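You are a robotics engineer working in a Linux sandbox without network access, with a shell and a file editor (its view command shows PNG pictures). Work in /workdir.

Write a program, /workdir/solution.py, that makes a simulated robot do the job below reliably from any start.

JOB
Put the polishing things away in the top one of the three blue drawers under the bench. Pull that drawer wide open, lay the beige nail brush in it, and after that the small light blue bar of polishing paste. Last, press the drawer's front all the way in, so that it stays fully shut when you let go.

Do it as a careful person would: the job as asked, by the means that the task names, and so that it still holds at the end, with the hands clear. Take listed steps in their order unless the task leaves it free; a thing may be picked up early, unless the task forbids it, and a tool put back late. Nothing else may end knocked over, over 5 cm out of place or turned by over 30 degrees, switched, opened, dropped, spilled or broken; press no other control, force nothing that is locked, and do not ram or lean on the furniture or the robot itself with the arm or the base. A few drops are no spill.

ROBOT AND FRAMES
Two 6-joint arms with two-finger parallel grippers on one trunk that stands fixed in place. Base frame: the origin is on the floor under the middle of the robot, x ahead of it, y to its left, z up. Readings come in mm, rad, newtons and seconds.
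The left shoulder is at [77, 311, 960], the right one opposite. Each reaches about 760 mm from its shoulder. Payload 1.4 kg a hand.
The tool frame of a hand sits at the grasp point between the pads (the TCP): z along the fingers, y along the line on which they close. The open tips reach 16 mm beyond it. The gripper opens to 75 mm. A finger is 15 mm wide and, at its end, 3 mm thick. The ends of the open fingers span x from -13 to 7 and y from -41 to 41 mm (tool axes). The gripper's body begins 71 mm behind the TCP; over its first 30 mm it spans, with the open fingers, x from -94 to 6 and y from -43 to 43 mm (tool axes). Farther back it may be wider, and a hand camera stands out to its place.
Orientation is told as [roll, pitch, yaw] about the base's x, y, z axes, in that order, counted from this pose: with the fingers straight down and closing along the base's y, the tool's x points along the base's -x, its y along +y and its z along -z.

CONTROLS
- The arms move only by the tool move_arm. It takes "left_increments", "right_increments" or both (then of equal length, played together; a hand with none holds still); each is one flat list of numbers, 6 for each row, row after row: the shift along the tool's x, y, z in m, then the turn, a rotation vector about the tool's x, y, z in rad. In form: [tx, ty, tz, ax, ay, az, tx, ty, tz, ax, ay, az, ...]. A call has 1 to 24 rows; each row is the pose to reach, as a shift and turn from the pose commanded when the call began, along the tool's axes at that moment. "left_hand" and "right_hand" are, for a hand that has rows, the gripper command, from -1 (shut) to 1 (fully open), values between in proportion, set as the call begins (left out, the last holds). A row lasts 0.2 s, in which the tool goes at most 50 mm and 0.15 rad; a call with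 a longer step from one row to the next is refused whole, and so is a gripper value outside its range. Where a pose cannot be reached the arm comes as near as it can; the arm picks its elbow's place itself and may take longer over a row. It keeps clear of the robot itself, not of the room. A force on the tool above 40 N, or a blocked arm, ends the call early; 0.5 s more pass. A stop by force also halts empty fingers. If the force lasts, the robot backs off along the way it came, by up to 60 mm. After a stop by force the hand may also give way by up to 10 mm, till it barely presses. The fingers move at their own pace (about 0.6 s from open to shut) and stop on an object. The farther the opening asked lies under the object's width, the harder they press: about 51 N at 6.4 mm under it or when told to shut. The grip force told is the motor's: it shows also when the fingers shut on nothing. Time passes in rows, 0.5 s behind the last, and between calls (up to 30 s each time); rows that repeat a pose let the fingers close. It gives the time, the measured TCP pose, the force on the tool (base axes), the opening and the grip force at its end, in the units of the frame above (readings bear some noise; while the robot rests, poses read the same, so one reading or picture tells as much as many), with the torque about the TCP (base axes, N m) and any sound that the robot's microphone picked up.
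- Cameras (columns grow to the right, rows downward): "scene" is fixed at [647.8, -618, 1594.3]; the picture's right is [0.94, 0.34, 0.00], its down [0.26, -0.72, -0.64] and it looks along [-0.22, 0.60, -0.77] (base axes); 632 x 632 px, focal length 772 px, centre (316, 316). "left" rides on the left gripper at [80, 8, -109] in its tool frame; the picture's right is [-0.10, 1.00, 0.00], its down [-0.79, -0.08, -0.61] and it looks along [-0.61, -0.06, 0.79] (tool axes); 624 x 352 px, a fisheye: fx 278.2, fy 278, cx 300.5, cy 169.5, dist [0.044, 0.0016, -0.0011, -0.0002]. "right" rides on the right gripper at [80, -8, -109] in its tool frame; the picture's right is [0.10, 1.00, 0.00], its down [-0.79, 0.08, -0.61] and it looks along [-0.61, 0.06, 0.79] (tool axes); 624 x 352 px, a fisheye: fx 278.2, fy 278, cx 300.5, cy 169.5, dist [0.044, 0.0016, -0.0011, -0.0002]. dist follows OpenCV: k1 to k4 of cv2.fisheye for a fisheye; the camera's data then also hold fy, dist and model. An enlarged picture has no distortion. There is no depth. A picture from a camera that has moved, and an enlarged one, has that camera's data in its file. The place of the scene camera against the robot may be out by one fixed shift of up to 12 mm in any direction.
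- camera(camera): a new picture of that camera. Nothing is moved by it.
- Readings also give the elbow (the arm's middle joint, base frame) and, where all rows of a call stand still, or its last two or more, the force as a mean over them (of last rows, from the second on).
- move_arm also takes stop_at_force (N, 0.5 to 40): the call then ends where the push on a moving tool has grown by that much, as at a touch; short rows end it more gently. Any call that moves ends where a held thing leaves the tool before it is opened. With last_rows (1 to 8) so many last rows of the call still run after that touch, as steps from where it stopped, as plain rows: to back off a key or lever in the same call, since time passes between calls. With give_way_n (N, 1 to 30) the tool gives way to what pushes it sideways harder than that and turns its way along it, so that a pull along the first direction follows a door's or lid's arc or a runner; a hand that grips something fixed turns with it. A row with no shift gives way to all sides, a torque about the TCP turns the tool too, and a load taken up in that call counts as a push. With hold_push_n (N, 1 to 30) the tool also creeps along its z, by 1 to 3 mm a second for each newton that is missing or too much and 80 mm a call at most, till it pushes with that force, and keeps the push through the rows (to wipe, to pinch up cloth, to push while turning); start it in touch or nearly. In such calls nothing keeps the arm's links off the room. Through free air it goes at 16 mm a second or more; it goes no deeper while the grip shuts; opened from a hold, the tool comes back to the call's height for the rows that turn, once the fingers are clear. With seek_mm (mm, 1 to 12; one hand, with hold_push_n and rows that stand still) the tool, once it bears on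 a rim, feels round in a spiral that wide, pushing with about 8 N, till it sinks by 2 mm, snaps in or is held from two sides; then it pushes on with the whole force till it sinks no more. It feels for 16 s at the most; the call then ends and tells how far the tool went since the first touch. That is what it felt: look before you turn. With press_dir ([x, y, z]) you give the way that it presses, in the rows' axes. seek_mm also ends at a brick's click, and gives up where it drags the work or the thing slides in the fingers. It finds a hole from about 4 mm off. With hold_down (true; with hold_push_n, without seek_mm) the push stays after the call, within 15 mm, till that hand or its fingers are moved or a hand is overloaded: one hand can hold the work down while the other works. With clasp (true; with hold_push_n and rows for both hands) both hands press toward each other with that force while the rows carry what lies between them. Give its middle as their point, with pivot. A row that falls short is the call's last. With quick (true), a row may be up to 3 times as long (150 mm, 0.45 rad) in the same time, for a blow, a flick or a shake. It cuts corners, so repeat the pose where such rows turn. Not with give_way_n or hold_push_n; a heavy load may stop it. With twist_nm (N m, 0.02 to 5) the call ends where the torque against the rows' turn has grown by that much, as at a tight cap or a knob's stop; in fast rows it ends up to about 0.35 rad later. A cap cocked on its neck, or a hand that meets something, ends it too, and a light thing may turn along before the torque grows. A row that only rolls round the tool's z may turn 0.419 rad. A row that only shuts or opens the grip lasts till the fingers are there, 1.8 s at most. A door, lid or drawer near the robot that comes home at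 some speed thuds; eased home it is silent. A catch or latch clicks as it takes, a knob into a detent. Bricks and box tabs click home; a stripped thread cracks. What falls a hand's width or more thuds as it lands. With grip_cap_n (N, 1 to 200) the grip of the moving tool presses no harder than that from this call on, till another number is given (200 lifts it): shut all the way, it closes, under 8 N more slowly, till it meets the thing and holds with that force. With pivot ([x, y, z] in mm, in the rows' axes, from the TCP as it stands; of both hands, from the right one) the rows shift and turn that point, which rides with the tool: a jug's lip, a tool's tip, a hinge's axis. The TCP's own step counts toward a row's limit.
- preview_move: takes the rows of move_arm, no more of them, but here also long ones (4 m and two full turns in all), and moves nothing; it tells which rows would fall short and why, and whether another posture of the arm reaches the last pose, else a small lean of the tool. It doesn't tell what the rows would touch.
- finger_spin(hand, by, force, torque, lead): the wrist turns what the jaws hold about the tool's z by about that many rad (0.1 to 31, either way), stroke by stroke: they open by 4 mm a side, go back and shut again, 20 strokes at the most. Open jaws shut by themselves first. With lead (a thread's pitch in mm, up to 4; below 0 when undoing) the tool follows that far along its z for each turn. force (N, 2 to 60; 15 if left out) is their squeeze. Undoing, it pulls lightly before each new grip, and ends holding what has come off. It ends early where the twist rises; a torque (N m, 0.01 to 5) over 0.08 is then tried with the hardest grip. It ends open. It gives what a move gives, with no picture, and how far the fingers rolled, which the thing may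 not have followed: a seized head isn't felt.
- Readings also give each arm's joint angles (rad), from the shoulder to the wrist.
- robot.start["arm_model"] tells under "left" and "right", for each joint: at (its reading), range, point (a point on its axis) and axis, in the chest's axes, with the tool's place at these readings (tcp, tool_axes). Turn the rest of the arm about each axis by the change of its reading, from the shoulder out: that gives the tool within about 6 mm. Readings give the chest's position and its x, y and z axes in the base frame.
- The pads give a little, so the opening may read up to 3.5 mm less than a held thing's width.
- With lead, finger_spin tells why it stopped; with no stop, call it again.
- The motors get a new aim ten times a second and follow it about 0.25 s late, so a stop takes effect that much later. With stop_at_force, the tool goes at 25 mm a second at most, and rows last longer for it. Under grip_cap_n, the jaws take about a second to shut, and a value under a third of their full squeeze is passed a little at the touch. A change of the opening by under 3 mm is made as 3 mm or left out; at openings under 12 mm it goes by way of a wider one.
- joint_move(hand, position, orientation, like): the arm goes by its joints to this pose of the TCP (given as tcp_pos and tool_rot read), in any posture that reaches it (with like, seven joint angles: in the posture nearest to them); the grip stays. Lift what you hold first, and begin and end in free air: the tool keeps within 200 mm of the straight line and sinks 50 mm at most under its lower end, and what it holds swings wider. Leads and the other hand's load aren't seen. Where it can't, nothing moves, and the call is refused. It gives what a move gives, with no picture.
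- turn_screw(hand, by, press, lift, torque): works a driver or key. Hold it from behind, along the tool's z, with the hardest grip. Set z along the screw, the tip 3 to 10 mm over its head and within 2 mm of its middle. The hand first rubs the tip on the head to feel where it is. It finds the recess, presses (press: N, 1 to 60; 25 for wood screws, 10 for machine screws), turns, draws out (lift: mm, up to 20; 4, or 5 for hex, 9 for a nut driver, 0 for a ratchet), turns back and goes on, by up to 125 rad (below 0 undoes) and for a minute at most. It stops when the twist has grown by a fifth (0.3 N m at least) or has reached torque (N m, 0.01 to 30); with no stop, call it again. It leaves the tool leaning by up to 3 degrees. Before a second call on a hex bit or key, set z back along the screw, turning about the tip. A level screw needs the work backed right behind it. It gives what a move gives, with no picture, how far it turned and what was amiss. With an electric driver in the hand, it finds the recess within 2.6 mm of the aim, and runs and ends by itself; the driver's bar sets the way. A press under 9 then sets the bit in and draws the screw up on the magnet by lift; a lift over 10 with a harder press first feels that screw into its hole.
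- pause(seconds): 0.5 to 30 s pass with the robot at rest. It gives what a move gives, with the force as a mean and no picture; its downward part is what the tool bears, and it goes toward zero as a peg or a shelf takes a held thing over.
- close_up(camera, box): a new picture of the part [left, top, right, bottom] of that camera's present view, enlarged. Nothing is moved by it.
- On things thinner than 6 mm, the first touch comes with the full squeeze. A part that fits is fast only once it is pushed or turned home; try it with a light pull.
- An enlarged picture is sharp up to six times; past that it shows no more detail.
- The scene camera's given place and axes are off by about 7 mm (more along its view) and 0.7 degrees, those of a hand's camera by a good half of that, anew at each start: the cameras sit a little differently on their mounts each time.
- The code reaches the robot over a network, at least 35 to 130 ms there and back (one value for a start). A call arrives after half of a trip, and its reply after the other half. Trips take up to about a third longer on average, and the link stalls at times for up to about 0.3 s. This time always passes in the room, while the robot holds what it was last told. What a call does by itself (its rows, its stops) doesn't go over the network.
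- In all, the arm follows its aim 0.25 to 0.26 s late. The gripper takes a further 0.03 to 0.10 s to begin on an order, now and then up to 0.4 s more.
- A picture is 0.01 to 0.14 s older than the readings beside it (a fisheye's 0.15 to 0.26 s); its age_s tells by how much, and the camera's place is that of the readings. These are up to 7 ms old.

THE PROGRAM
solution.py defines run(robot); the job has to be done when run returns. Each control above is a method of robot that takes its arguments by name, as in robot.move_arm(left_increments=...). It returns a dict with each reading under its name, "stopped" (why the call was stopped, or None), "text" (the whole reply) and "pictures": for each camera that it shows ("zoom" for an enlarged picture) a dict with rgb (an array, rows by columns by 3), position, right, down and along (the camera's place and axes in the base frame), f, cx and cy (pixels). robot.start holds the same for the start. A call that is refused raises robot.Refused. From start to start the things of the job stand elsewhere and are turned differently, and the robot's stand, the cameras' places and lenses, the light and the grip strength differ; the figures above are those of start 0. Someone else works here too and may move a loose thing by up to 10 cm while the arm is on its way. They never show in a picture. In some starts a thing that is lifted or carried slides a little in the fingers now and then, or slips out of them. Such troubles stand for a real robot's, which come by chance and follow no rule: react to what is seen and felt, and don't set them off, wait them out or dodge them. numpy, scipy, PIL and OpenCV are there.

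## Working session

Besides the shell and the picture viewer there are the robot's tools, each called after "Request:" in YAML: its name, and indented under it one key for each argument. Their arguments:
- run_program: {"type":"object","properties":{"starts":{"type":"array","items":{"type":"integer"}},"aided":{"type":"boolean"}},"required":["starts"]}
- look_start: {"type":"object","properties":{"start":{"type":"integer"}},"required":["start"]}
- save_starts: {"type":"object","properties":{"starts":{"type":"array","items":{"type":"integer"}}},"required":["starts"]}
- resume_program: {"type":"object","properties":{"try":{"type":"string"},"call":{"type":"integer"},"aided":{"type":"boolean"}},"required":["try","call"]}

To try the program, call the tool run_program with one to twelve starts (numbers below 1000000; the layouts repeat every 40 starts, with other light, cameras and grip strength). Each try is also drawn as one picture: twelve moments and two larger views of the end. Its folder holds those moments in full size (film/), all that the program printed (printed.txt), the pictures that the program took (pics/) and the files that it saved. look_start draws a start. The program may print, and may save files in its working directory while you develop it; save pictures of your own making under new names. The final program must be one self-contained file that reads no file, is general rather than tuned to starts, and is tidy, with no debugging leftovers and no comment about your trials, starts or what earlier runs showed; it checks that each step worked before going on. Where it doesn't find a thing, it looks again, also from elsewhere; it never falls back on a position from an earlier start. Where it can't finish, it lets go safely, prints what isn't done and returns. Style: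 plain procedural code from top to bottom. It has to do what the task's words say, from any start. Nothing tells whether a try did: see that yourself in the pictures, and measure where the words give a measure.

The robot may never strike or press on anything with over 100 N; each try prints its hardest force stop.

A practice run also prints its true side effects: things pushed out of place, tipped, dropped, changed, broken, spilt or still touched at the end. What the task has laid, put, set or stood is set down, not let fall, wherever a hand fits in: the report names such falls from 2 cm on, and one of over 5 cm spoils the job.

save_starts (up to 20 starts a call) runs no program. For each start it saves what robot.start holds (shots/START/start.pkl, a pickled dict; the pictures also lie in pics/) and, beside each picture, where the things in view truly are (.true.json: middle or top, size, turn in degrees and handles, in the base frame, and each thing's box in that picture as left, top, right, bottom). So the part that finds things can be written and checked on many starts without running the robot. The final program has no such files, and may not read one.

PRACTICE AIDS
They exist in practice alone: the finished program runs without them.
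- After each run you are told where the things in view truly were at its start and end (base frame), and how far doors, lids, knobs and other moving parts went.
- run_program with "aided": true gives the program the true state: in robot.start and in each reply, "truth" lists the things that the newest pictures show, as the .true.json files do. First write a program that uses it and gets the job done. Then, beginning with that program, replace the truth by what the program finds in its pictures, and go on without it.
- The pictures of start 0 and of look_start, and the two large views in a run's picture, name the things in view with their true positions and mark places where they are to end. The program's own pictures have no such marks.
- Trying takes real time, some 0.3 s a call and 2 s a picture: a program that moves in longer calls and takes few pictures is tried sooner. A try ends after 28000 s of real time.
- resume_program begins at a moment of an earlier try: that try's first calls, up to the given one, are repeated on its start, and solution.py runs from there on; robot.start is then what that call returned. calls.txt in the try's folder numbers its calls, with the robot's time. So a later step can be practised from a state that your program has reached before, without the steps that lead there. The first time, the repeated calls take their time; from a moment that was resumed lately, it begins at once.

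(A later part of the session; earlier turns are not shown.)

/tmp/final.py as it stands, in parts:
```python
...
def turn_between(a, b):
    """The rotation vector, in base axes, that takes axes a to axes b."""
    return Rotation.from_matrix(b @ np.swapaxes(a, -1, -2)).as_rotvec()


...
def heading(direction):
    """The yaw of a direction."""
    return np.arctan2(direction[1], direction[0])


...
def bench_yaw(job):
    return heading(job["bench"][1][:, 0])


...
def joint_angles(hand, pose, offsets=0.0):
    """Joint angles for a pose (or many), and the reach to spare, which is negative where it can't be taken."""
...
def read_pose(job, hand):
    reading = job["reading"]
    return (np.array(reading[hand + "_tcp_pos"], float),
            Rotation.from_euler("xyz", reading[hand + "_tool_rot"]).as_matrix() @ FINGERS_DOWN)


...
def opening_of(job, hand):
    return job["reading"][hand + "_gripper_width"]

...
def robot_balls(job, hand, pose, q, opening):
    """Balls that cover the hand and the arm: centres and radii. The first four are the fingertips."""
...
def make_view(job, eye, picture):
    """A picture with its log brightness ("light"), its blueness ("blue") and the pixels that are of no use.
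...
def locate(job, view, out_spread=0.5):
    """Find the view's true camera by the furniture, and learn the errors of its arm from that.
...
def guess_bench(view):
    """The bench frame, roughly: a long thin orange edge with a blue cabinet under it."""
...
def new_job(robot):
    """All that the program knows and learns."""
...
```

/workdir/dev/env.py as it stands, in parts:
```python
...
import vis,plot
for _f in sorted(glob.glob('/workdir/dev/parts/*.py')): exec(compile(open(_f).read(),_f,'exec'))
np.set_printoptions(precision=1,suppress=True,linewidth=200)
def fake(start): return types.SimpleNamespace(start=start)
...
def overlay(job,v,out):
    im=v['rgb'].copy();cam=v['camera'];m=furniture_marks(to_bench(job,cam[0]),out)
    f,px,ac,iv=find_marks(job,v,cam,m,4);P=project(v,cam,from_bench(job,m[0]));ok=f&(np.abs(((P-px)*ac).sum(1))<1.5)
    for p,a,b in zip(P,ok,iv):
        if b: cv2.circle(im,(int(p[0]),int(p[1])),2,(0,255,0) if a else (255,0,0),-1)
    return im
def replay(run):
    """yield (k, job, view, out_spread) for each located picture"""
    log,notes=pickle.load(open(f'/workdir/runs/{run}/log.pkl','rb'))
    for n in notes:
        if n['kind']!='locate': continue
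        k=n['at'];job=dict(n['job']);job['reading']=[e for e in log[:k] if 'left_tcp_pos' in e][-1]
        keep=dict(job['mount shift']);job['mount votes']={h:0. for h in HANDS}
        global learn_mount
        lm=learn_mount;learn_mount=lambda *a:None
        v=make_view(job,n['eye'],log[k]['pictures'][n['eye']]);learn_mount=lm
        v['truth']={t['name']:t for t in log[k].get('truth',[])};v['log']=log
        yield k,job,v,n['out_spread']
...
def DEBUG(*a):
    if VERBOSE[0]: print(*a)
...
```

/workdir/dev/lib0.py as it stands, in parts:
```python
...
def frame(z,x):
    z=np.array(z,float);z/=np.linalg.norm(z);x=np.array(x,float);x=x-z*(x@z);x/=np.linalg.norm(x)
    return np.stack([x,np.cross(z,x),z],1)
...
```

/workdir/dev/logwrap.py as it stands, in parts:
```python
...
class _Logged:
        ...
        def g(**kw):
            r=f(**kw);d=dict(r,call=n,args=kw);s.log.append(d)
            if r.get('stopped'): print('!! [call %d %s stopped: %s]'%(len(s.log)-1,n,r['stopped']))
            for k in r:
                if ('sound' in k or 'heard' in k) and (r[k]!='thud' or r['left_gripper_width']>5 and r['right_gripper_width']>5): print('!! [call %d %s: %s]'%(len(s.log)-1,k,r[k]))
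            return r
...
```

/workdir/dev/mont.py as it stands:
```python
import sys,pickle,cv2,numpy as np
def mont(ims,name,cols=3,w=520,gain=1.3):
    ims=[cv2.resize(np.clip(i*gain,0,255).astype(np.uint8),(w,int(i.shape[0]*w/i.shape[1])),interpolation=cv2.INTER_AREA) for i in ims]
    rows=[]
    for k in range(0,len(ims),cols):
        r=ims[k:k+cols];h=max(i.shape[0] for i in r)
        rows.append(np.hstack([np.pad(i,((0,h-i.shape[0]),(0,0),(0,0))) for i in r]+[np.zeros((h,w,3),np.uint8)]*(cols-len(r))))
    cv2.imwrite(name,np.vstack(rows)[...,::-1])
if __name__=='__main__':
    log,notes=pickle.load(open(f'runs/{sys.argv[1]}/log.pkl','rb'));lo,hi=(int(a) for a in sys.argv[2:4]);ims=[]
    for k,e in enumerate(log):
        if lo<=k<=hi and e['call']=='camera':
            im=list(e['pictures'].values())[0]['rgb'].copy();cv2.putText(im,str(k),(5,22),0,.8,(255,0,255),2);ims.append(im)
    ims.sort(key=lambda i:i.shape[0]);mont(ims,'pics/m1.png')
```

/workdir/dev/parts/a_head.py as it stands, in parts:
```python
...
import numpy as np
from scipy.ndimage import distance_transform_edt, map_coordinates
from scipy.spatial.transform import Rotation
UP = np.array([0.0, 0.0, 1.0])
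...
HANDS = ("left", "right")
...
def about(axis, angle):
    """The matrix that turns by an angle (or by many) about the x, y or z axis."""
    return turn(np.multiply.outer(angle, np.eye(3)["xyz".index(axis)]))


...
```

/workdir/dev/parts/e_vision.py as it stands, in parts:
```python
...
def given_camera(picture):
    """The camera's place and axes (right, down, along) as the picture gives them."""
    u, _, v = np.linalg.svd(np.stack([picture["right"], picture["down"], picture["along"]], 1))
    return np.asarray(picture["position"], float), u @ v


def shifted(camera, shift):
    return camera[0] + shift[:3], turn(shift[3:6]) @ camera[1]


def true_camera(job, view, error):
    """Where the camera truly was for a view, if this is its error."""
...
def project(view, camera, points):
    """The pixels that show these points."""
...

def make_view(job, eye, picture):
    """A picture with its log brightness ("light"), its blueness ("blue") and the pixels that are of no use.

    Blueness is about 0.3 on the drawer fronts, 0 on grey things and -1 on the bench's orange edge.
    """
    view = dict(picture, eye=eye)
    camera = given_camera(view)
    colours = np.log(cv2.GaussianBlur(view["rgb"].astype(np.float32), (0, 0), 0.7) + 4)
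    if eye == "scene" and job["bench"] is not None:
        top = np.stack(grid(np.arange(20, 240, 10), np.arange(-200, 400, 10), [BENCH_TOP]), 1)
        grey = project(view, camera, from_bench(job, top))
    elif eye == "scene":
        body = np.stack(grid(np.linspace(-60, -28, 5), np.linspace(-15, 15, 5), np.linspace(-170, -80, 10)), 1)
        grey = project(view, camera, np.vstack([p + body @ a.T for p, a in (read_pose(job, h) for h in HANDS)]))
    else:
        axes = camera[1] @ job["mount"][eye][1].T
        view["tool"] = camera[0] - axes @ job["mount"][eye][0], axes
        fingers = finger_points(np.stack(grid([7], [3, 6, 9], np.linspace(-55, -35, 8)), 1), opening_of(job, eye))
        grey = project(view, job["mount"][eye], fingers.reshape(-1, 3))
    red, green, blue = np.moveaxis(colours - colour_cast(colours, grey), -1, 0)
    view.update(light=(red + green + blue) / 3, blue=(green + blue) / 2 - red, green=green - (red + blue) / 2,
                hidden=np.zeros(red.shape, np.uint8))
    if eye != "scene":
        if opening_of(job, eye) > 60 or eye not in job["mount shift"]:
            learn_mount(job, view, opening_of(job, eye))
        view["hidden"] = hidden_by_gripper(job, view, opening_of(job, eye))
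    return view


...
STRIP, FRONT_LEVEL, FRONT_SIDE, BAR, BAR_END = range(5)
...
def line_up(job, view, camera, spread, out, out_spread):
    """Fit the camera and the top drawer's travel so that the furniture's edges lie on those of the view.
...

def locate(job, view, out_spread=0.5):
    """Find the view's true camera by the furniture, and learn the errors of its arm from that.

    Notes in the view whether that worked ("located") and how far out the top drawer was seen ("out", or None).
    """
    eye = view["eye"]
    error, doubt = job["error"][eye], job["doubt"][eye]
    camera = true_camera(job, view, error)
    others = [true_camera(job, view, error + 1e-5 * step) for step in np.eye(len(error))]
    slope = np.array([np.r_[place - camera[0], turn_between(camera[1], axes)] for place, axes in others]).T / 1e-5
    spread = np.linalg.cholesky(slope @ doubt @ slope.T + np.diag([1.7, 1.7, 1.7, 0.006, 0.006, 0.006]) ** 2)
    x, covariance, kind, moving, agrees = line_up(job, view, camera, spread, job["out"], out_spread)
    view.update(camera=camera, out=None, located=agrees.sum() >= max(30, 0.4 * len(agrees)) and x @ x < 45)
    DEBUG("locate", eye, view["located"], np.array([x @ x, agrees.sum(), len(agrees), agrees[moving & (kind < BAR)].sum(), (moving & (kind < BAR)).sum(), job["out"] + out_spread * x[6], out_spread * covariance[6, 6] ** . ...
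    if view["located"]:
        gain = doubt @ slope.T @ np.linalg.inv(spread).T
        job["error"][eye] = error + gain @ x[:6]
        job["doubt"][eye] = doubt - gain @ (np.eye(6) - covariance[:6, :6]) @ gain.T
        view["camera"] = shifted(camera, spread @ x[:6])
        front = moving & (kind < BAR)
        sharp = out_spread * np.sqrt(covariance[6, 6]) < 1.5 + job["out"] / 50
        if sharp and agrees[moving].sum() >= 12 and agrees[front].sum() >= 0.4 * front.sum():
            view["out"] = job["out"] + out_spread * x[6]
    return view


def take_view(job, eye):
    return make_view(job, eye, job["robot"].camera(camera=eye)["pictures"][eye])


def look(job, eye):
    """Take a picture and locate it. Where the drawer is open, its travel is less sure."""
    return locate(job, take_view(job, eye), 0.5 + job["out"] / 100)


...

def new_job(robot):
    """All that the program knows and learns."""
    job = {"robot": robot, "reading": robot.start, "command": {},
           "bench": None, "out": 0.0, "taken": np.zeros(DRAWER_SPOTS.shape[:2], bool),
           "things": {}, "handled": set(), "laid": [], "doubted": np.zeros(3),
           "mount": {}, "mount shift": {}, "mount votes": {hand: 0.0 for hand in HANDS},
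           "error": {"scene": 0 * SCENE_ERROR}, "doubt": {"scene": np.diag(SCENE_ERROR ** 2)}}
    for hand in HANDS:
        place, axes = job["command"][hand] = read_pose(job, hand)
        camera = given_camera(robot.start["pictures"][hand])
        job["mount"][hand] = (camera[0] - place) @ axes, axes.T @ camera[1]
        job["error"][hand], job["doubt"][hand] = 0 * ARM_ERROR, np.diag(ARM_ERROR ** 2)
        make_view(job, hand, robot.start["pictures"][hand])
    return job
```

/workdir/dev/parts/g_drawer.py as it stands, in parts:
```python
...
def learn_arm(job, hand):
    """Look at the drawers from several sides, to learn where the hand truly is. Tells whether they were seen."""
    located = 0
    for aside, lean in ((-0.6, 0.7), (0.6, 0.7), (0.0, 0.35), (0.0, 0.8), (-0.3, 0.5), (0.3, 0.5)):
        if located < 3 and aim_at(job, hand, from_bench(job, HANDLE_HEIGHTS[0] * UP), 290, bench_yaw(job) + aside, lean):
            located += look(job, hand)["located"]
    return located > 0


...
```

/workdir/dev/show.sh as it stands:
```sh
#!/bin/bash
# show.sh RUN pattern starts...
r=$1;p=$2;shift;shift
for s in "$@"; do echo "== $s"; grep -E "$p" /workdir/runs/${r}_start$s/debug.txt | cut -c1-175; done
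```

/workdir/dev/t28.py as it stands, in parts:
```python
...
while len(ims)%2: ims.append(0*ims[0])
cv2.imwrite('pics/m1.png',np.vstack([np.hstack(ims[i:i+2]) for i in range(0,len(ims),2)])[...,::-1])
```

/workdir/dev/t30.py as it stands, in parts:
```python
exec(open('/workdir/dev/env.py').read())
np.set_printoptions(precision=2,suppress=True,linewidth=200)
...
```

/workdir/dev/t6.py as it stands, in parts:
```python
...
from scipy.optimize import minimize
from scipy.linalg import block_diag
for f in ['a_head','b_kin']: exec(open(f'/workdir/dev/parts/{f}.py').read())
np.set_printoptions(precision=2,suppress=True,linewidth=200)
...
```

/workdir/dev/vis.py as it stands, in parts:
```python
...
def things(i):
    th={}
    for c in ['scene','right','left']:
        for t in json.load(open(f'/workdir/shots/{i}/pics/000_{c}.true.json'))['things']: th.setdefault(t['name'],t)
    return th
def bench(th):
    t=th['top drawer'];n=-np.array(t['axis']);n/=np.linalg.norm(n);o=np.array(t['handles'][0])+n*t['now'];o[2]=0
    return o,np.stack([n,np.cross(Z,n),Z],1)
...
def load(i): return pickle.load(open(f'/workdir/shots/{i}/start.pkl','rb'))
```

Request:
run_program:
  starts: [53,55,59,52,120,123,131]
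  aided: true

```text
start 53: the program ran to its end; ended at 347 s after 178 calls; force stops 0; side effects: polish bar was dropped, not set down; nail brush was let fall 4 cm into its place; polishing paste bar was let fall 7 cm into its place; picture: runs/018_start53/film.png
truly, at the start (base frame, mm): top drawer middle [726.0, -65.0, 612.0], slid to 0.0 (shut 0.0, open 320.0); nail brush middle [722.0, 98.0, 797.0], turned -136.0 degrees; polishing paste bar middle [637.0, 111.0, 789.0], turned -105.0 degrees
truly, at the end (base frame, mm): top drawer middle [726.0, -65.0, 612.0], slid to -0.0 (shut 0.0, open 320.0)
truly, parts that move: top drawer slides from 0 (shut) to 320 (open) mm: 0 at the start, 0 to 314.9 on the way, -0 at the end; middle drawer slides from 0 (shut) to 320 (open) mm: 0 at the start, 0 to 0 on the way, 0 at the end; kitchen scale tare button slides from 0 (shut) to 2 (open) mm: -0 at the start, -0 to -0 on the way, -0 at the end; start button slides from 0 (shut) to 3 (open) mm: -0 at the start, -0 to -0 on the way, -0 at the end; curing box door turns from 0 (shut) to 115 (open) degrees: 0 at the start, 0 to 0 on the way, 0 at the end; tooth box lid turns from 0 (shut) to 170 (open) degrees: -0 at the start, -0 to -0 on the way, -0 at the end; tooth box lid turns from 0 (shut) to 170 (open) degrees: -0 at the start, -0 to -0 on the way, -0 at the end; tooth box lid turns from 0 (shut) to 170 (open) degrees: -0 at the start, -0 to -0 on the way, -0 at the end
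 82 !! fumble True (-1.3, 10) true [ 32. -65. 596.] rel [108.  -12.6 -62.9] yaw-tool 56 tilt 180 z [579.0, 613.0]
 94 !! left as it is False 1
118 !! fumble True (0.78, 60) true [-189.  -65.  591.] rel [  14.4  -20.  -108.3] yaw-tool -23 tilt 90 z [579.0, 604.0]
The nail brush and the polishing paste are in the top drawer, and it is shut. calls 179

start 55: the program ran to its end; ended at 279 s after 152 calls; force stops 0; side effects: none; picture: runs/018_start55/film.png
truly, at the start (base frame, mm): top drawer middle [776.0, -65.0, 612.0], slid to 0.0 (shut 0.0, open 320.0); nail brush middle [671.0, -57.0, 797.0], turned 22.0 degrees; polishing paste bar middle [723.0, 89.0, 789.0], turned 15.0 degrees
truly, at the end (base frame, mm): top drawer middle [776.0, -65.0, 612.0], slid to -0.0 (shut 0.0, open 320.0)
truly, parts that move: top drawer slides from 0 (shut) to 320 (open) mm: 0 at the start, 0 to 311.4 on the way, -0 at the end; middle drawer slides from 0 (shut) to 320 (open) mm: 0 at the start, 0 to 0 on the way, 0 at the end; kitchen scale tare button slides from 0 (shut) to 2 (open) mm: -0 at the start, -0 to -0 on the way, -0 at the end; curing box door turns from 0 (shut) to 115 (open) degrees: 0 at the start, 0 to 0 on the way, 0 at the end; start button slides from 0 (shut) to 3 (open) mm: -0 at the start, -0 to -0 on the way, -0 at the end
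 50 !! fumble False (-1.3, 10) true [ 86. -25. 797.] rel [ -2.6 -33.6 -50.6] yaw-tool 1 tilt 0 z [780.0, 814.0]
101 !! fumble False (-0.9, 10) true [114. 145. 789.] rel [  7.8  -8.7 -59. ] yaw-tool -19 tilt 0 z [780.0, 798.0]
The nail brush and the polishing paste are in the top drawer, and it is shut. calls 153

start 59: the program ran to its end; ended at 222 s after 105 calls; force stops 0; side effects: nail brush was let fall 3 cm into its place; picture: runs/018_start59/film.png
truly, at the start (base frame, mm): top drawer middle [826.0, -65.0, 612.0], slid to 0.0 (shut 0.0, open 320.0); nail brush middle [692.0, -1.0, 797.0], turned 81.0 degrees; polishing paste bar middle [745.0, 128.0, 789.0], turned -168.0 degrees
truly, at the end (base frame, mm): top drawer middle [510.0, -65.0, 612.0], slid to 316.1 (shut 0.0, open 320.0); nail brush middle [559.0, -205.0, 606.0], turned 25.0 degrees; drawer top top [544.0, -65.0, 579.0], turned -90.0 degrees; polishing paste bar middle [745.0, 128.0, 789.0], turned -168.0 degrees
truly, parts that move: top drawer slides from 0 (shut) to 320 (open) mm: 0 at the start, 0 to 316.1 on the way, 316.1 at the end; middle drawer slides from 0 (shut) to 320 (open) mm: 0 at the start, 0 to 0 on the way, 0 at the end; curing box door turns from 0 (shut) to 115 (open) degrees: 0 at the start, 0 to 0 on the way, 0 at the end; kitchen scale tare button slides from 0 (shut) to 2 (open) mm: -0 at the start, -0 to -0 on the way, -0 at the end; start button slides from 0 (shut) to 3 (open) mm: -0 at the start, -0 to -0 on the way, -0 at the end
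 69 !! fumble True (0.0, 10) true [ -89. -140.  606.] rel [ 15.7 -68.2 -49.1] yaw-tool 40 tilt 160 z [579.0, 632.0]
Stopped: the nail brush was not found. Not done: lay the nail brush in it; lay the polishing paste in it; press it shut. calls 106

start 52: the program ran to its end; ended at 300 s after 177 calls; force stops 0; side effects: polish bar was dropped, not set down; polishing paste bar was let fall 11 cm into its place; picture: runs/018_start52/film.png
truly, at the start (base frame, mm): top drawer middle [826.0, -65.0, 612.0], slid to 0.0 (shut 0.0, open 320.0); nail brush middle [726.0, 40.0, 797.0], turned 121.0 degrees; polishing paste bar middle [735.0, 192.0, 789.0], turned -6.0 degrees
truly, at the end (base frame, mm): top drawer middle [826.0, -65.0, 612.0], slid to -0.0 (shut 0.0, open 320.0); nail brush middle [945.0, 12.0, 597.0], turned 180.0 degrees
truly, parts that move: top drawer slides from 0 (shut) to 320 (open) mm: 0 at the start, 0 to 314 on the way, -0 at the end; middle drawer slides from 0 (shut) to 320 (open) mm: 0 at the start, 0 to 0 on the way, 0 at the end; kitchen scale tare button slides from 0 (shut) to 2 (open) mm: -0 at the start, -0 to -0 on the way, -0 at the end; curing box door turns from 0 (shut) to 115 (open) degrees: 0 at the start, 0 to 0 on the way, 0 at the end; start button slides from 0 (shut) to 3 (open) mm: -0 at the start, -0 to -0 on the way, -0 at the end
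 52 !! fumble False (0.9, 10) true [107. 159. 798.] rel [ 14.   53.7 -42.8] yaw-tool 11 tilt 90 z [780.0, 816.0]
!! [call 108 heard: thud]
110 !! fumble True (0.9, 90) true [-177.  -64.  588.] rel [  25.     1.7 -133.6] yaw-tool 18 tilt 180 z [579.0, 597.0]
The nail brush and the polishing paste are in the top drawer, and it is shut. calls 178

start 120: the program ran to its end; ended at 228 s after 103 calls; force stops 0; side effects: none; picture: runs/018_start120/film.png
truly, at the start (base frame, mm): top drawer middle [771.0, 114.0, 612.0], slid to 0.0 (shut 0.0, open 320.0); nail brush middle [675.0, 105.0, 797.0], turned -119.0 degrees; polishing paste bar middle [419.0, 258.0, 789.0], turned -64.0 degrees
truly, at the end (base frame, mm): top drawer middle [545.0, -112.0, 612.0], slid to 320.0 (shut 0.0, open 320.0); nail brush middle [784.0, 39.0, 797.0], turned -123.0 degrees; drawer top top [569.0, -88.0, 579.0], turned -45.0 degrees; polishing paste bar middle [419.0, 258.0, 789.0], turned -64.0 degrees; torch head middle [361.0, 746.0, 917.0], turned -65.0 degrees; alcohol torch middle [361.0, 746.0, 844.0], turned -65.0 degrees; lower wax rim middle [363.0, 841.0, 805.0], turned 7.0 degrees
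truly, parts that move: top drawer slides from 0 (shut) to 320 (open) mm: 0 at the start, 0 to 320 on the way, 320 at the end; middle drawer slides from 0 (shut) to 320 (open) mm: 0 at the start, 0 to 0 on the way, 0 at the end; kitchen scale tare button slides from 0 (shut) to 2 (open) mm: -0 at the start, -0 to -0 on the way, -0 at the end; curing box door turns from 0 (shut) to 115 (open) degrees: 0 at the start, 0 to 0 on the way, 0 at the end; start button slides from 0 (shut) to 3 (open) mm: -0 at the start, -0 to -0 on the way, -0 at the end; lathe switch turns from 0 (shut) to 44 (open) degrees: -0 at the start, -0 to -0 on the way, -0 at the end; dial turns from 0 (shut) to 355 (open) degrees: 0 at the start, 0 to 0 on the way, 0 at the end
 51 !! fumble False (-1.3, 10) true [ 99.7  37.5 797. ] rel [ 12.2 -16.5 -47.3] yaw-tool -2 tilt 0 z [780.0, 814.0]
Stopped: the nail brush could not be put in the drawer. Not done: lay the nail brush in it; lay the polishing paste in it; press it shut. calls 104

start 123: the program ran to its end; ended at 328 s after 170 calls; force stops 0; side effects: none; picture: runs/018_start123/film.png
truly, at the start (base frame, mm): top drawer middle [771.0, 114.0, 612.0], slid to 0.0 (shut 0.0, open 320.0); nail brush middle [583.0, 86.0, 797.0], turned -91.0 degrees; polishing paste bar middle [478.0, 296.0, 789.0], turned 67.0 degrees
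truly, at the end (base frame, mm): top drawer middle [771.0, 114.0, 612.0], slid to -0.0 (shut 0.0, open 320.0); nail brush middle [882.0, 136.0, 596.0], turned 44.0 degrees; polishing paste bar middle [803.0, 60.0, 588.0], turned -29.0 degrees; torch head middle [361.0, 746.0, 917.0], turned -65.0 degrees; alcohol torch middle [361.0, 746.0, 844.0], turned -65.0 degrees; lower wax rim middle [363.0, 841.0, 805.0], turned 7.0 degrees
truly, parts that move: top drawer slides from 0 (shut) to 320 (open) mm: 0 at the start, 0 to 317.3 on the way, -0 at the end; middle drawer slides from 0 (shut) to 320 (open) mm: 0 at the start, 0 to 0 on the way, 0 at the end; kitchen scale tare button slides from 0 (shut) to 2 (open) mm: -0 at the start, -0 to -0 on the way, -0 at the end; tooth box lid turns from 0 (shut) to 170 (open) degrees: -0 at the start, -0 to -0 on the way, -0 at the end
 52 !! fumble True (-1.3, 30) true [-103.2 -108.9  606. ] rel [-21.2 -33.2 -73.4] yaw-tool 65 tilt 167 z [578.0, 634.0]
113 !! fumble False (0.9, 10) true [ 81.3 347.2 789. ] rel [ -1.6  14.  -47.3] yaw-tool -11 tilt 0 z [780.0, 798.0]
The nail brush and the polishing paste are in the top drawer, and it is shut. calls 171

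start 131: the program ran to its end; ended at 30 s after 22 calls; force stops 4, the hardest at 99 N; side effects: none; picture: runs/018_start131/film.png
truly, at the start (base frame, mm): top drawer middle [826.0, -65.0, 612.0], slid to 0.0 (shut 0.0, open 320.0); nail brush middle [746.0, 18.0, 797.0], turned 2.0 degrees; polishing paste bar middle [714.0, 233.0, 789.0], turned -4.0 degrees
truly, at the end (base frame, mm): top drawer middle [826.0, -65.0, 612.0], slid to 0.0 (shut 0.0, open 320.0); nail brush middle [746.0, 18.0, 797.0], turned 2.0 degrees; polishing paste bar middle [714.0, 233.0, 789.0], turned -4.0 degrees
truly, parts that move: top drawer slides from 0 (shut) to 320 (open) mm: 0 at the start, 0 to 0 on the way, 0 at the end
!! [call 6 move_arm stopped: stopped in row 7 (left hand): the force on the tool passed its limit at 40 N (the readings are from after the stop); the commanded pose is now the measured one]
!! [call 11 move_arm stopped: stopped in row 4 (left hand): the force on the tool passed its limit at 99 N (the readings are from after the stop); the commanded pose is now the measured one]
!! [call 16 move_arm stopped: stopped in row 5 (left hand): the force on the tool passed its limit at 43 N (the readings are from after the stop); the commanded pose is now the measured one]
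!! [call 17 move_arm stopped: stopped in row 2 (left hand): the force on the tool passed its limit at 40 N (the readings are from after the stop); the commanded pose is now the measured one]
Stopped: the blue drawers were not seen from nearby. Not done: pull the top drawer wide open; lay the nail brush in it; lay the polishing paste in it; press it shut. calls 23
```

```bash
cd /workdir; cut -c1-170 runs/018_start131/debug.txt; dev/show.sh 018 "plan|!!|pushed|lag" 120 | head -24; python3 - <<'E'
exec(open('/workdir/dev/env.py').read())
for k,job,v,osp in replay('018_start131'):
    th={t['name']:t for t in v['log'][0]['truth']};o,B=vis.bench(th);print(k,job['bench'][0],np.degrees(bench_yaw(job)),'true',o,np.degrees(heading(B[:,0])))
    locate(job,v,osp);im=overlay(job,v,0.)
    j0=dict(job,bench=None);v0=make_view(j0,'scene',v['log'][k]['pictures']['scene'])
    m=np.stack([(v0['blue']<-.55),0*v0['blue'],(v0['blue']>.15)&(v0['blue']<.6)],-1).astype(np.uint8)*255
    cv2.imwrite('pics/m1.png',np.hstack([im,m])[...,::-1]);break
E
```

```text
  1 locate scene False [  0.2   7.  268.    0.   16.    0.    0.5]
  5 locate left False [  0.    0.  202.    0.   47.    0.    0.5]
!! [call 6 move_arm stopped: stopped in row 7 (left hand): the force on the tool passed its limit at 40 N (the readings are from after the stop); the commanded pose is no
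  8 locate left False [  0.6   8.  180.    7.   47.   -0.    0.5]
 10 locate left False [  0.6   1.  213.    0.   47.    0.    0.5]
!! [call 11 move_arm stopped: stopped in row 4 (left hand): the force on the tool passed its limit at 99 N (the readings are from after the stop); the commanded pose is n
 13 locate left False [  0.3  33.  180.    0.   47.    0.    0.5]
 15 locate left False [  0.9   1.  214.    0.   47.    0.    0.5]
!! [call 16 move_arm stopped: stopped in row 5 (left hand): the force on the tool passed its limit at 43 N (the readings are from after the stop); the commanded pose is n
!! [call 17 move_arm stopped: stopped in row 2 (left hand): the force on the tool passed its limit at 40 N (the readings are from after the stop); the commanded pose is n
Stopped: the blue drawers were not seen from nearby. Not done: pull the top drawer wide open; lay the nail brush in it; lay the polishing paste in it; press it shut.
== 120
 37 plan right cost 2.6 lean 72 skew -8 along -23 at [111.  58. 784.] 16 true [103.2  62.2 797. ] rel [ 64.6  -9.5 -71.1] yaw-tool 19 tilt 0 z [780.0, 814.0]
 51 !! fumble False (-1.3, 10) true [ 99.7  37.5 797. ] rel [ 12.2 -16.5 -47.3] yaw-tool -2 tilt 0 z [780.0, 814.0]
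 56 plan PUSH left cost 10.3 [ 14. -38.   0. -50.  69.] at [108. -15. 782.] 45 true [102.5  -2.1 797. ] rel [ 61.6  -0.3 -73.7] yaw-tool -69 tilt 0 z [780.0, 814.0]
 65 lag [ 2.4  0.9 -1.6] [-9.7, 2.8, 2.5]
 68 pushed true [133.6 -61.5 797. ] rel [ 67.6  23.2 -39.5] yaw-tool -56 tilt 0 z [780.0, 814.0]
 72 plan PUSH left cost 21.7 [-90. -40.   0.   0.  79.] at [145. -60. 780.] 13 true [133.6 -61.5 797. ] rel [126.5  -9.1 -79.7] yaw-tool 26 tilt 0 z [780.0, 814.0]
 76 plan NONE true [133.6 -61.5 797. ] rel [ 59.8  -6.4 -67.4] yaw-tool 75 tilt 0 z [780.0, 814.0]
 78 plan NONE true [133.6 -61.5 797. ] rel [ 70.3  16.8 -53.1] yaw-tool 77 tilt 0 z [780.0, 814.0]
 80 plan NONE true [133.6 -61.5 797. ] rel [ 85.6  15.  -80.4] yaw-tool 77 tilt 0 z [780.0, 814.0]
 82 plan NONE true [133.6 -61.5 797. ] rel [ 87.4  13.5 -75.2] yaw-tool 77 tilt 0 z [780.0, 814.0]
 84 plan NONE true [133.6 -61.5 797. ] rel [ 91.2  10.2 -70.6] yaw-tool 77 tilt 0 z [780.0, 814.0]
 86 plan NONE true [133.6 -61.5 797. ] rel [ 92.7  10.6 -61.5] yaw-tool 77 tilt 0 z [780.0, 814.0]
 88 plan NONE true [133.6 -61.5 797. ] rel [ 82.7   9.9 -97.5] yaw-tool 77 tilt 0 z [780.0, 814.0]
 90 plan NONE true [133.6 -61.5 797. ] rel [ 94.2   9.2 -67.7] yaw-tool 77 tilt 0 z [780.0, 814.0]
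 92 plan NONE true [133.6 -61.5 797. ] rel [ 83.    8.7 -98.1] yaw-tool 77 tilt 0 z [780.0, 814.0]
 94 plan NONE true [133.6 -61.5 797. ] rel [ 93.    9.3 -66.4] yaw-tool 77 tilt 0 z [780.0, 814.0]
 96 plan NONE true [133.6 -61.5 797. ] rel [ 93.1   8.8 -67.4] yaw-tool 77 tilt 0 z [780.0, 814.0]
 98 plan NONE true [133.6 -61.5 797. ] rel [ 92.5   8.7 -70.4] yaw-tool 77 tilt 0 z [780.0, 814.0]
1 [980.9 610.1   0. ] 1.1462010511753074 true [648. -65.   0.] -0.0
```

View /workdir/pics/m1.png

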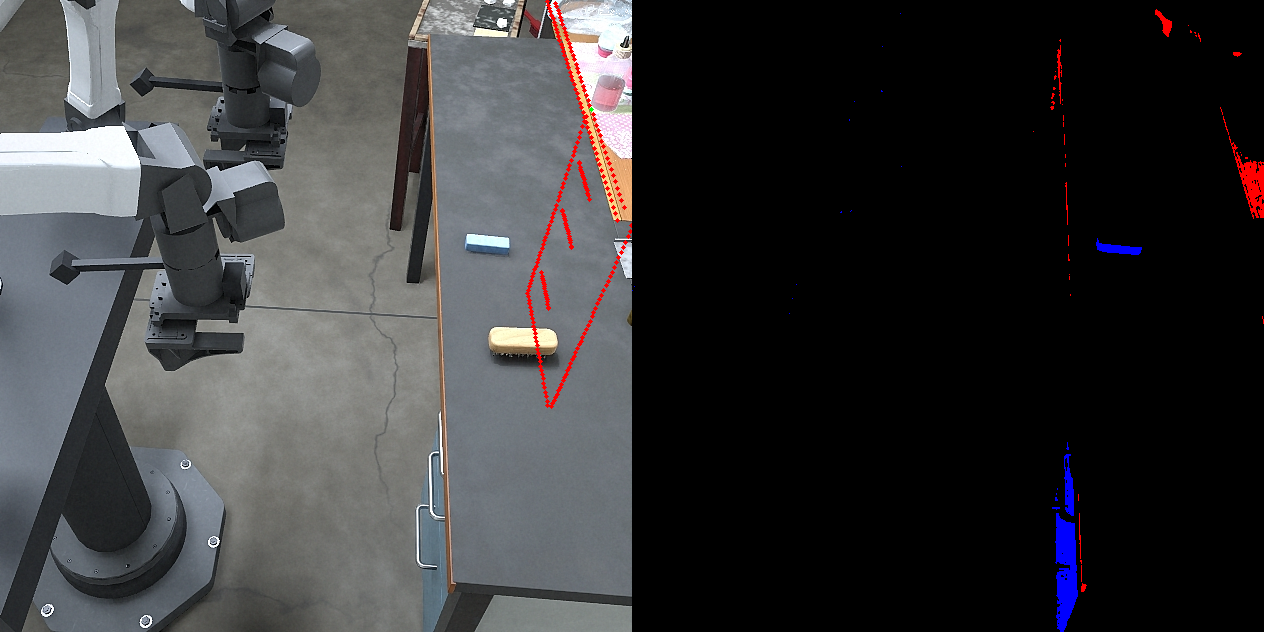

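Request:
save_starts:
  starts: [131,160,161,162,163,164,165,166,167,168,169,170,171,172,174,175,176,177,178,179]

```text
shots/131: start.pkl, pics/000_scene.true.json, pics/000_right.true.json, pics/000_left.true.json
shots/160: start.pkl, pics/000_scene.true.json, pics/000_right.true.json, pics/000_left.true.json
shots/161: start.pkl, pics/000_scene.true.json, pics/000_right.true.json, pics/000_left.true.json
shots/162: start.pkl, pics/000_scene.true.json, pics/000_right.true.json, pics/000_left.true.json
shots/163: start.pkl, pics/000_scene.true.json, pics/000_right.true.json, pics/000_left.true.json
shots/164: start.pkl, pics/000_scene.true.json, pics/000_right.true.json, pics/000_left.true.json
shots/165: start.pkl, pics/000_scene.true.json, pics/000_right.true.json, pics/000_left.true.json
shots/166: start.pkl, pics/000_scene.true.json, pics/000_right.true.json, pics/000_left.true.json
shots/167: start.pkl, pics/000_scene.true.json, pics/000_right.true.json, pics/000_left.true.json
shots/168: start.pkl, pics/000_scene.true.json, pics/000_right.true.json, pics/000_left.true.json
shots/169: start.pkl, pics/000_scene.true.json, pics/000_right.true.json, pics/000_left.true.json
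shots/170: start.pkl, pics/000_scene.true.json, pics/000_right.true.json, pics/000_left.true.json
shots/171: start.pkl, pics/000_scene.true.json, pics/000_right.true.json, pics/000_left.true.json
shots/172: start.pkl, pics/000_scene.true.json, pics/000_right.true.json, pics/000_left.true.json
shots/174: start.pkl, pics/000_scene.true.json, pics/000_right.true.json, pics/000_left.true.json
shots/175: start.pkl, pics/000_scene.true.json, pics/000_right.true.json, pics/000_left.true.json
shots/176: start.pkl, pics/000_scene.true.json, pics/000_right.true.json, pics/000_left.true.json
shots/177: start.pkl, pics/000_scene.true.json, pics/000_right.true.json, pics/000_left.true.json
shots/178: start.pkl, pics/000_scene.true.json, pics/000_right.true.json, pics/000_left.true.json
shots/179: start.pkl, pics/000_scene.true.json, pics/000_right.true.json, pics/000_left.true.json
```

```bash
cd /workdir; ls shots | sort -n | tr '\n' ' '; grep -n "def load" -A6 dev/vis.py; grep -n "def things" -A8 dev/vis.py; grep -n "def bench" -A6 dev/vis.py
```

```text
0 1 2 3 4 5 6 7 8 9 10 11 12 13 14 15 16 17 18 19 40 41 42 43 44 45 46 47 48 49 50 51 52 53 54 55 56 57 58 59 131 160 161 162 163 164 165 166 167 168 169 170 171 172 174 175 176 177 178 179 29:def load(i): return pickle.load(open(f'/workdir/shots/{i}/start.pkl','rb'))
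18:def things(i):
19-    th={}
20-    for c in ['scene','right','left']:
21-        for t in json.load(open(f'/workdir/shots/{i}/pics/000_{c}.true.json'))['things']: th.setdefault(t['name'],t)
22-    return th
23-def bench(th):
24-    t=th['top drawer'];n=-np.array(t['axis']);n/=np.linalg.norm(n);o=np.array(t['handles'][0])+n*t['now'];o[2]=0
25-    return o,np.stack([n,np.cross(Z,n),Z],1)
26-def corners(t):
23:def bench(th):
24-    t=th['top drawer'];n=-np.array(t['axis']);n/=np.linalg.norm(n);o=np.array(t['handles'][0])+n*t['now'];o[2]=0
25-    return o,np.stack([n,np.cross(Z,n),Z],1)
26-def corners(t):
27-    c=np.array(t['centre']);s=np.array(t['size'])/2;R=Rot.from_euler('z',t['yaw'],degrees=True).as_matrix()
28-    return c+np.array([[a,b,d] for a in(-1,1) for b in(-1,1) for d in(-1,1)])*s@R.T
29-def load(i): return pickle.load(open(f'/workdir/shots/{i}/start.pkl','rb'))
```

Request:
save_starts:
  starts: [200,201,202,203,204,205,206,207,208,209,210,211,212,214,215,216,217,218,219,253]

```text
shots/200: start.pkl, pics/000_scene.true.json, pics/000_right.true.json, pics/000_left.true.json
shots/201: start.pkl, pics/000_scene.true.json, pics/000_right.true.json, pics/000_left.true.json
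shots/202: start.pkl, pics/000_scene.true.json, pics/000_right.true.json, pics/000_left.true.json
shots/203: start.pkl, pics/000_scene.true.json, pics/000_right.true.json, pics/000_left.true.json
shots/204: start.pkl, pics/000_scene.true.json, pics/000_right.true.json, pics/000_left.true.json
shots/205: start.pkl, pics/000_scene.true.json, pics/000_right.true.json, pics/000_left.true.json
shots/206: start.pkl, pics/000_scene.true.json, pics/000_right.true.json, pics/000_left.true.json
shots/207: start.pkl, pics/000_scene.true.json, pics/000_right.true.json, pics/000_left.true.json
shots/208: start.pkl, pics/000_scene.true.json, pics/000_right.true.json, pics/000_left.true.json
shots/209: start.pkl, pics/000_scene.true.json, pics/000_right.true.json, pics/000_left.true.json
shots/210: start.pkl, pics/000_scene.true.json, pics/000_right.true.json, pics/000_left.true.json
shots/211: start.pkl, pics/000_scene.true.json, pics/000_right.true.json, pics/000_left.true.json
shots/212: start.pkl, pics/000_scene.true.json, pics/000_right.true.json, pics/000_left.true.json
shots/214: start.pkl, pics/000_scene.true.json, pics/000_right.true.json, pics/000_left.true.json
shots/215: start.pkl, pics/000_scene.true.json, pics/000_right.true.json, pics/000_left.true.json
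shots/216: start.pkl, pics/000_scene.true.json, pics/000_right.true.json, pics/000_left.true.json
shots/217: start.pkl, pics/000_scene.true.json, pics/000_right.true.json, pics/000_left.true.json
shots/218: start.pkl, pics/000_scene.true.json, pics/000_right.true.json, pics/000_left.true.json
shots/219: start.pkl, pics/000_scene.true.json, pics/000_right.true.json, pics/000_left.true.json
shots/253: start.pkl, pics/000_scene.true.json, pics/000_right.true.json, pics/000_left.true.json
```

Request:
save_starts:
  starts: [240,241,242,243,244,245,246,247,248,249,250,251,252,254,255,256,257,258,259,293]

```text
shots/240: start.pkl, pics/000_scene.true.json, pics/000_right.true.json, pics/000_left.true.json
shots/241: start.pkl, pics/000_scene.true.json, pics/000_right.true.json, pics/000_left.true.json
shots/242: start.pkl, pics/000_scene.true.json, pics/000_right.true.json, pics/000_left.true.json
shots/243: start.pkl, pics/000_scene.true.json, pics/000_right.true.json, pics/000_left.true.json
shots/244: start.pkl, pics/000_scene.true.json, pics/000_right.true.json, pics/000_left.true.json
shots/245: start.pkl, pics/000_scene.true.json, pics/000_right.true.json, pics/000_left.true.json
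shots/246: start.pkl, pics/000_scene.true.json, pics/000_right.true.json, pics/000_left.true.json
shots/247: start.pkl, pics/000_scene.true.json, pics/000_right.true.json, pics/000_left.true.json
shots/248: start.pkl, pics/000_scene.true.json, pics/000_right.true.json, pics/000_left.true.json
shots/249: start.pkl, pics/000_scene.true.json, pics/000_right.true.json, pics/000_left.true.json
shots/250: start.pkl, pics/000_scene.true.json, pics/000_right.true.json, pics/000_left.true.json
shots/251: start.pkl, pics/000_scene.true.json, pics/000_right.true.json, pics/000_left.true.json
shots/252: start.pkl, pics/000_scene.true.json, pics/000_right.true.json, pics/000_left.true.json
shots/254: start.pkl, pics/000_scene.true.json, pics/000_right.true.json, pics/000_left.true.json
shots/255: start.pkl, pics/000_scene.true.json, pics/000_right.true.json, pics/000_left.true.json
shots/256: start.pkl, pics/000_scene.true.json, pics/000_right.true.json, pics/000_left.true.json
shots/257: start.pkl, pics/000_scene.true.json, pics/000_right.true.json, pics/000_left.true.json
shots/258: start.pkl, pics/000_scene.true.json, pics/000_right.true.json, pics/000_left.true.json
shots/259: start.pkl, pics/000_scene.true.json, pics/000_right.true.json, pics/000_left.true.json
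shots/293: start.pkl, pics/000_scene.true.json, pics/000_right.true.json, pics/000_left.true.json
```

```bash
cd /workdir; cat > dev/t32.py <<'E'
exec(open('/workdir/dev/env.py').read())
# the bench guess from each start picture, over all saved starts
ids=sorted(int(a) for a in os.listdir('shots'))[int(sys.argv[1])::2];R=[]
for i in ids:
    s=vis.load(i);th=vis.things(i);o,B=vis.bench(th);row=[i,*((np.array(s['pictures']['scene']['position'])-o)@B)]
    for eye in ('scene','left','right'):
        job=new_job(fake(s));v=make_view(job,eye,s['pictures'][eye]);g=guess_bench(v)
        row+=[999,999,999] if g is None else [*((g[0]-o)@B)[:2],np.degrees(turn_between(B,g[1])[2])]
    R.append(row)
pickle.dump(R,open('/tmp/g%s.pkl'%sys.argv[1],'wb'))
E
python3 dev/t32.py 0 & python3 dev/t32.py 1; wait; python3 - <<'E'
import pickle,numpy as np
np.set_printoptions(precision=0,suppress=True,linewidth=200)
R=np.array(sorted(pickle.load(open('/tmp/g0.pkl','rb'))+pickle.load(open('/tmp/g1.pkl','rb'))))
print(len(R),'camera x',np.percentile(R[:,1],[0,10,50,75,90,95,100]),'y',np.percentile(R[:,2],[0,10,25,50,75,90,100]),'z',np.percentile(R[:,3],[0,50,100]))
for k,n in enumerate(('scene','left','right')):
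    E=R[:,4+3*k:7+3*k];ok=(np.abs(E)<[70,90,9]).all(1);print(n,'ok',ok.sum(),'none',(E[:,0]==999).sum(),'sd',E[ok].std(0),'mean',E[ok].mean(0))
print(R[(np.abs(R[:,4:7])>[25,35,3]).any(1)|(R[:,1]>-130)])
E
```

```text
100 camera x [-1120.  -710.  -459.  -300.  -171.  -155.  -107.] y [-768. -718. -653. -487.  606.  833. 1203.] z [1312. 1510. 1950.]
scene ok 96 none 0 sd [11. 22.  1.] mean [-3.  1.  0.]
left ok 79 none 0 sd [23. 29.  3.] mean [-8. -2.  1.]
right ok 99 none 0 sd [20. 24.  3.] mean [-5.  5. -1.]
[[  43. -331. -460. 1618.   -3.   37.    0.   24.   33.    4.  -21.   14.   -3.]
 [  44. -706. -300. 1477.  -28.    5.    0.   -7.    1.   -1.   12.  -20.   -3.]
 [  48. -700. -448. 1355.  -11.   41.   -1.  344.  820.    5.   18.   25.    5.]
 [  58. -453. -693. 1898.   -7.  -38.    0.   13.    7.    4.  -31.    7.    1.]
 [ 131. -137. -575. 1605.  352.  670.    0.    6.  -28.    2.  -16.  -40.    1.]
 [ 162. -411.  887. 1838.  -12.   51.    0.   -1.   32.    6.  -26.   -3.    2.]
 [ 172. -557. -688. 1312.   32.   37.   -2.  -48.   35.   -1.  -37.  -19.    3.]
 [ 175. -506.  724. 1357.    4.  -41.    1.   12.   -1.    6.  -10.  -36.    2.]
 [ 176. -154.  793. 1500.  -22.   43.   -0.  -34.  -26.    3.   11.   27.   -5.]
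 [ 179. -456. 1130. 1490.  -19.  -56.   -0.  -33.   42.   -4.  -34.   -6.   -1.]
 [ 201. -217.  751. 1578.    2.   45.    0.  -17.  -15.    3.   23.   49.   -4.]
 [ 202. -228.  827. 1438.   15.  -47.    1.   19.   35.    6.   -9.    1.    2.]
 [ 214. -943. -685. 1483.  -30.   -3.    1.   -4.    9.    0.  -24.    7.   -4.]
 [ 218. -332. 1203. 1524.   11. -104.    1.   17.   10.    4.  -42.   15.    1.]
 [ 247. -117. -752. 1426.   -0.  166.    1.  -23.    3.   -2.    3.   14.    1.]
 [ 251. -107. -768. 1385.    2.   96.    1.    1.  -36.    2.  -22.  -38.    0.]
 [ 259. -159.  604. 1633.    2.   55.   -0.  -23.   36.   -3.  -24.  -14.   -1.]]
```

```bash
cd /workdir; python3 - <<'E'
def sub(f,a,b,n=1):
    p='dev/parts/'+f;s=open(p).read();assert s.count(a)==n,(f,a,s.count(a));open(p,'w').write(s.replace(a,b))
s=open('dev/parts/e_vision.py').read()
a=s.index('def locate(');b=s.index('def take_view')
s=s[:a]+'''def camera_slope(job, view):
    """Where a view's camera was, and how it shifts and turns with each part of its error."""
    error = job["error"][view["eye"]]
    camera = true_camera(job, view, error)
    others = [true_camera(job, view, error + 1e-5 * step) for step in np.eye(len(error))]
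    return camera, np.array([np.r_[place - camera[0], turn_between(camera[1], axes)] for place, axes in others]).T / 1e-5


def learn_from(job, view, camera, slope, doubt, out_spread):
    """Line a view up with the furniture. Gives the change in the errors that its camera depends on, and their new doubt.

    Notes in the view its true camera, how many marks agree with it ("agreeing", 0 if it doesn't line up)
    and how far out it shows the top drawer ("out", or None).
    """
    spread = np.linalg.cholesky(slope @ doubt @ slope.T + np.diag([1.7, 1.7, 1.7, 0.006, 0.006, 0.006]) ** 2)
    x, covariance, kind, moving, agrees = line_up(job, view, camera, spread, job["out"], out_spread)
    view.update(camera=camera, agreeing=0, out=None)
    DEBUG("locate", view["eye"], agrees.sum() >= max(30, 0.4 * len(agrees)) and x @ x < 45, np.array([x @ x, agrees.sum(), len(agrees), agrees[moving & (kind < BAR)].sum(), (moving & (kind < BAR)).sum(), job["out"] + out_spread * x[6], out_spread * covariance[6, 6] ** .5]))
    if agrees.sum() < max(30, 0.4 * len(agrees)) or x @ x > 45:
        return np.zeros(len(doubt)), doubt
    view.update(camera=shifted(camera, spread @ x[:6]), agreeing=agrees.sum())
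    front = moving & (kind < BAR)
    sharp = out_spread * np.sqrt(covariance[6, 6]) < 1.5 + job["out"] / 50
    if sharp and agrees[moving].sum() >= 12 and agrees[front].sum() >= 0.4 * front.sum():
        view["out"] = job["out"] + out_spread * x[6]
    gain = doubt @ slope.T @ np.linalg.inv(spread).T
    return gain @ x[:6], doubt - gain @ (np.eye(6) - covariance[:6, :6]) @ gain.T


def locate(job, view, out_spread=0.5):
    """Find the view's true camera by the furniture, and learn the errors of its arm from that."""
    eye = view["eye"]
    change, job["doubt"][eye] = learn_from(job, view, *camera_slope(job, view), job["doubt"][eye], out_spread)
    job["error"][eye] = job["error"][eye] + change
    return view


'''+s[b:]
a=s.index('def new_job')
s=s[:a]+'''def refine_bench(job, views, bench):
    """Improve a guess at the bench frame by all the views. Gives how many marks of each agree with it, and the frame."""
    doubt = np.diag([40.0, 50.0, 0.06]) ** 2
    for view in views:
        trial = dict(job, bench=bench)
        camera, slope = camera_slope(trial, view)
        by_bench = -np.c_[np.eye(6)[:, :2], np.r_[np.cross(UP, camera[0] - bench[0]), UP]]
        change, doubt = learn_from(trial, view, camera, np.c_[by_bench, slope],
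                                   block_diag(doubt, job["doubt"][view["eye"]]), 0.5)
        bench, doubt = (bench[0] + [change[0], change[1], 0], about("z", change[2]) @ bench[1]), doubt[:3, :3]
    DEBUG("bench", bench[0], np.degrees([heading(bench[1][:, 0])]), np.sqrt(np.diag(doubt)) * [1, 1, 57], [view["agreeing"] for view in views])
    return [view["agreeing"] for view in views], bench


'''+s[a:]
a=s.index('def make_view')
s=s[:a]+'''def hidden_by_arms(job, view):
    """The pixels of the scene camera that show the robot's arms."""
    hidden, camera = np.zeros(view["light"].shape, np.uint8), given_camera(view)
    for hand in HANDS:
        pose = read_pose(job, hand)
        centres, radii = robot_balls(job, hand, pose, joint_angles(hand, pose)[0], opening_of(job, hand))
        sizes = (radii + 10) * view["f"] / np.linalg.norm(centres - camera[0], axis=1)
        for (column, row), size in zip(project(view, camera, centres), sizes):
            cv2.circle(hidden, (int(column), int(row)), int(size), 1, -1)
    return hidden


'''+s[a:]
open('dev/parts/e_vision.py','w').write(s)
sub('e_vision.py','''    view.update(light=(red + green + blue) / 3, blue=(green + blue) / 2 - red, green=green - (red + blue) / 2,
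                hidden=np.zeros(red.shape, np.uint8))
    if eye != "scene":
''','''    view.update(light=(red + green + blue) / 3, blue=(green + blue) / 2 - red, green=green - (red + blue) / 2)
    if eye == "scene":
        view["hidden"] = hidden_by_arms(job, view)
    else:
''')
sub('a_head.py','from scipy.ndimage','from scipy.linalg import block_diag\nfrom scipy.ndimage')
sub('g_drawer.py','''located += look(job, hand)["located"]''','''located += look(job, hand)["agreeing"] > 0''')
E
cat > dev/t33.py <<'E'
exec(open('/workdir/dev/env.py').read())
ids=sorted(int(a) for a in os.listdir('shots'))[int(sys.argv[1])::2];R=[]
for i in ids:
    s=vis.load(i);th=vis.things(i);o,B=vis.bench(th);job=new_job(fake(s));t=time.time()
    views=[make_view(job,eye,s['pictures'][eye]) for eye in ('right','scene','left')];row=[]
    for g in map(guess_bench,views):
        if g is None: continue
        n,b=refine_bench(job,views,g);row.append([i,*n,*((b[0]-o)@B)[:2],np.degrees(turn_between(B,b[1])[2]),time.time()-t])
    R.append(row)
pickle.dump(R,open('/tmp/g%s.pkl'%sys.argv[1],'wb'))
E
cat > dev/t34.py <<'E'
import pickle,numpy as np
np.set_printoptions(precision=0,suppress=True,linewidth=200)
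R=sorted(pickle.load(open('/tmp/g0.pkl','rb'))+pickle.load(open('/tmp/g1.pkl','rb')))
A=np.array([r for row in R for r in row]);best=np.array([max(row,key=lambda r:sum(r[1:4])) for row in R])
print('best: sd',best[:,4:7].std(0).round(1).tolist(),'mean',best[:,4:7].mean(0),'max',np.abs(best[:,4:7]).max(0),'sum pct',np.percentile(best[:,1:4].sum(1),[0,5,25,50]),'views located',(best[:,1:4]>0).sum(0),'time',A[:,7].max())
print(best[(np.abs(best[:,4:7])>[22,28,2]).any(1)|((best[:,1:4]>0).sum(1)<2)|(best[:,2]==0)][:,:7])
W=A[(np.abs(A[:,4:7])>[45,60,6]).any(1)];print('wrong',len(W));print(W[W[:,1:4].sum(1)>0][:,:7])
E
python3 dev/t33.py 0 & python3 dev/t33.py 1; wait; python3 dev/t34.py
```

```text
best: sd [7.4, 7.4, 0.5] mean [1. 5. 0.] max [28. 24.  2.] sum pct [342. 389. 438. 534.] views located [100  94  77] time 3.069004774093628
[[  5. 211.   0. 198.   8.  -8.  -1.]
 [ 50. 236.   0. 197.   3.   9.   1.]
 [131. 222.   0. 179.   9.  -5.  -0.]
 [172. 225. 176. 203.  28.  14.  -2.]
 [247. 192.   0. 225.   9.   2.   1.]
 [251. 212.   0. 195.  13.   5.   1.]
 [255. 220.   0. 219.   7.   7.   1.]]
wrong 21
[]
```

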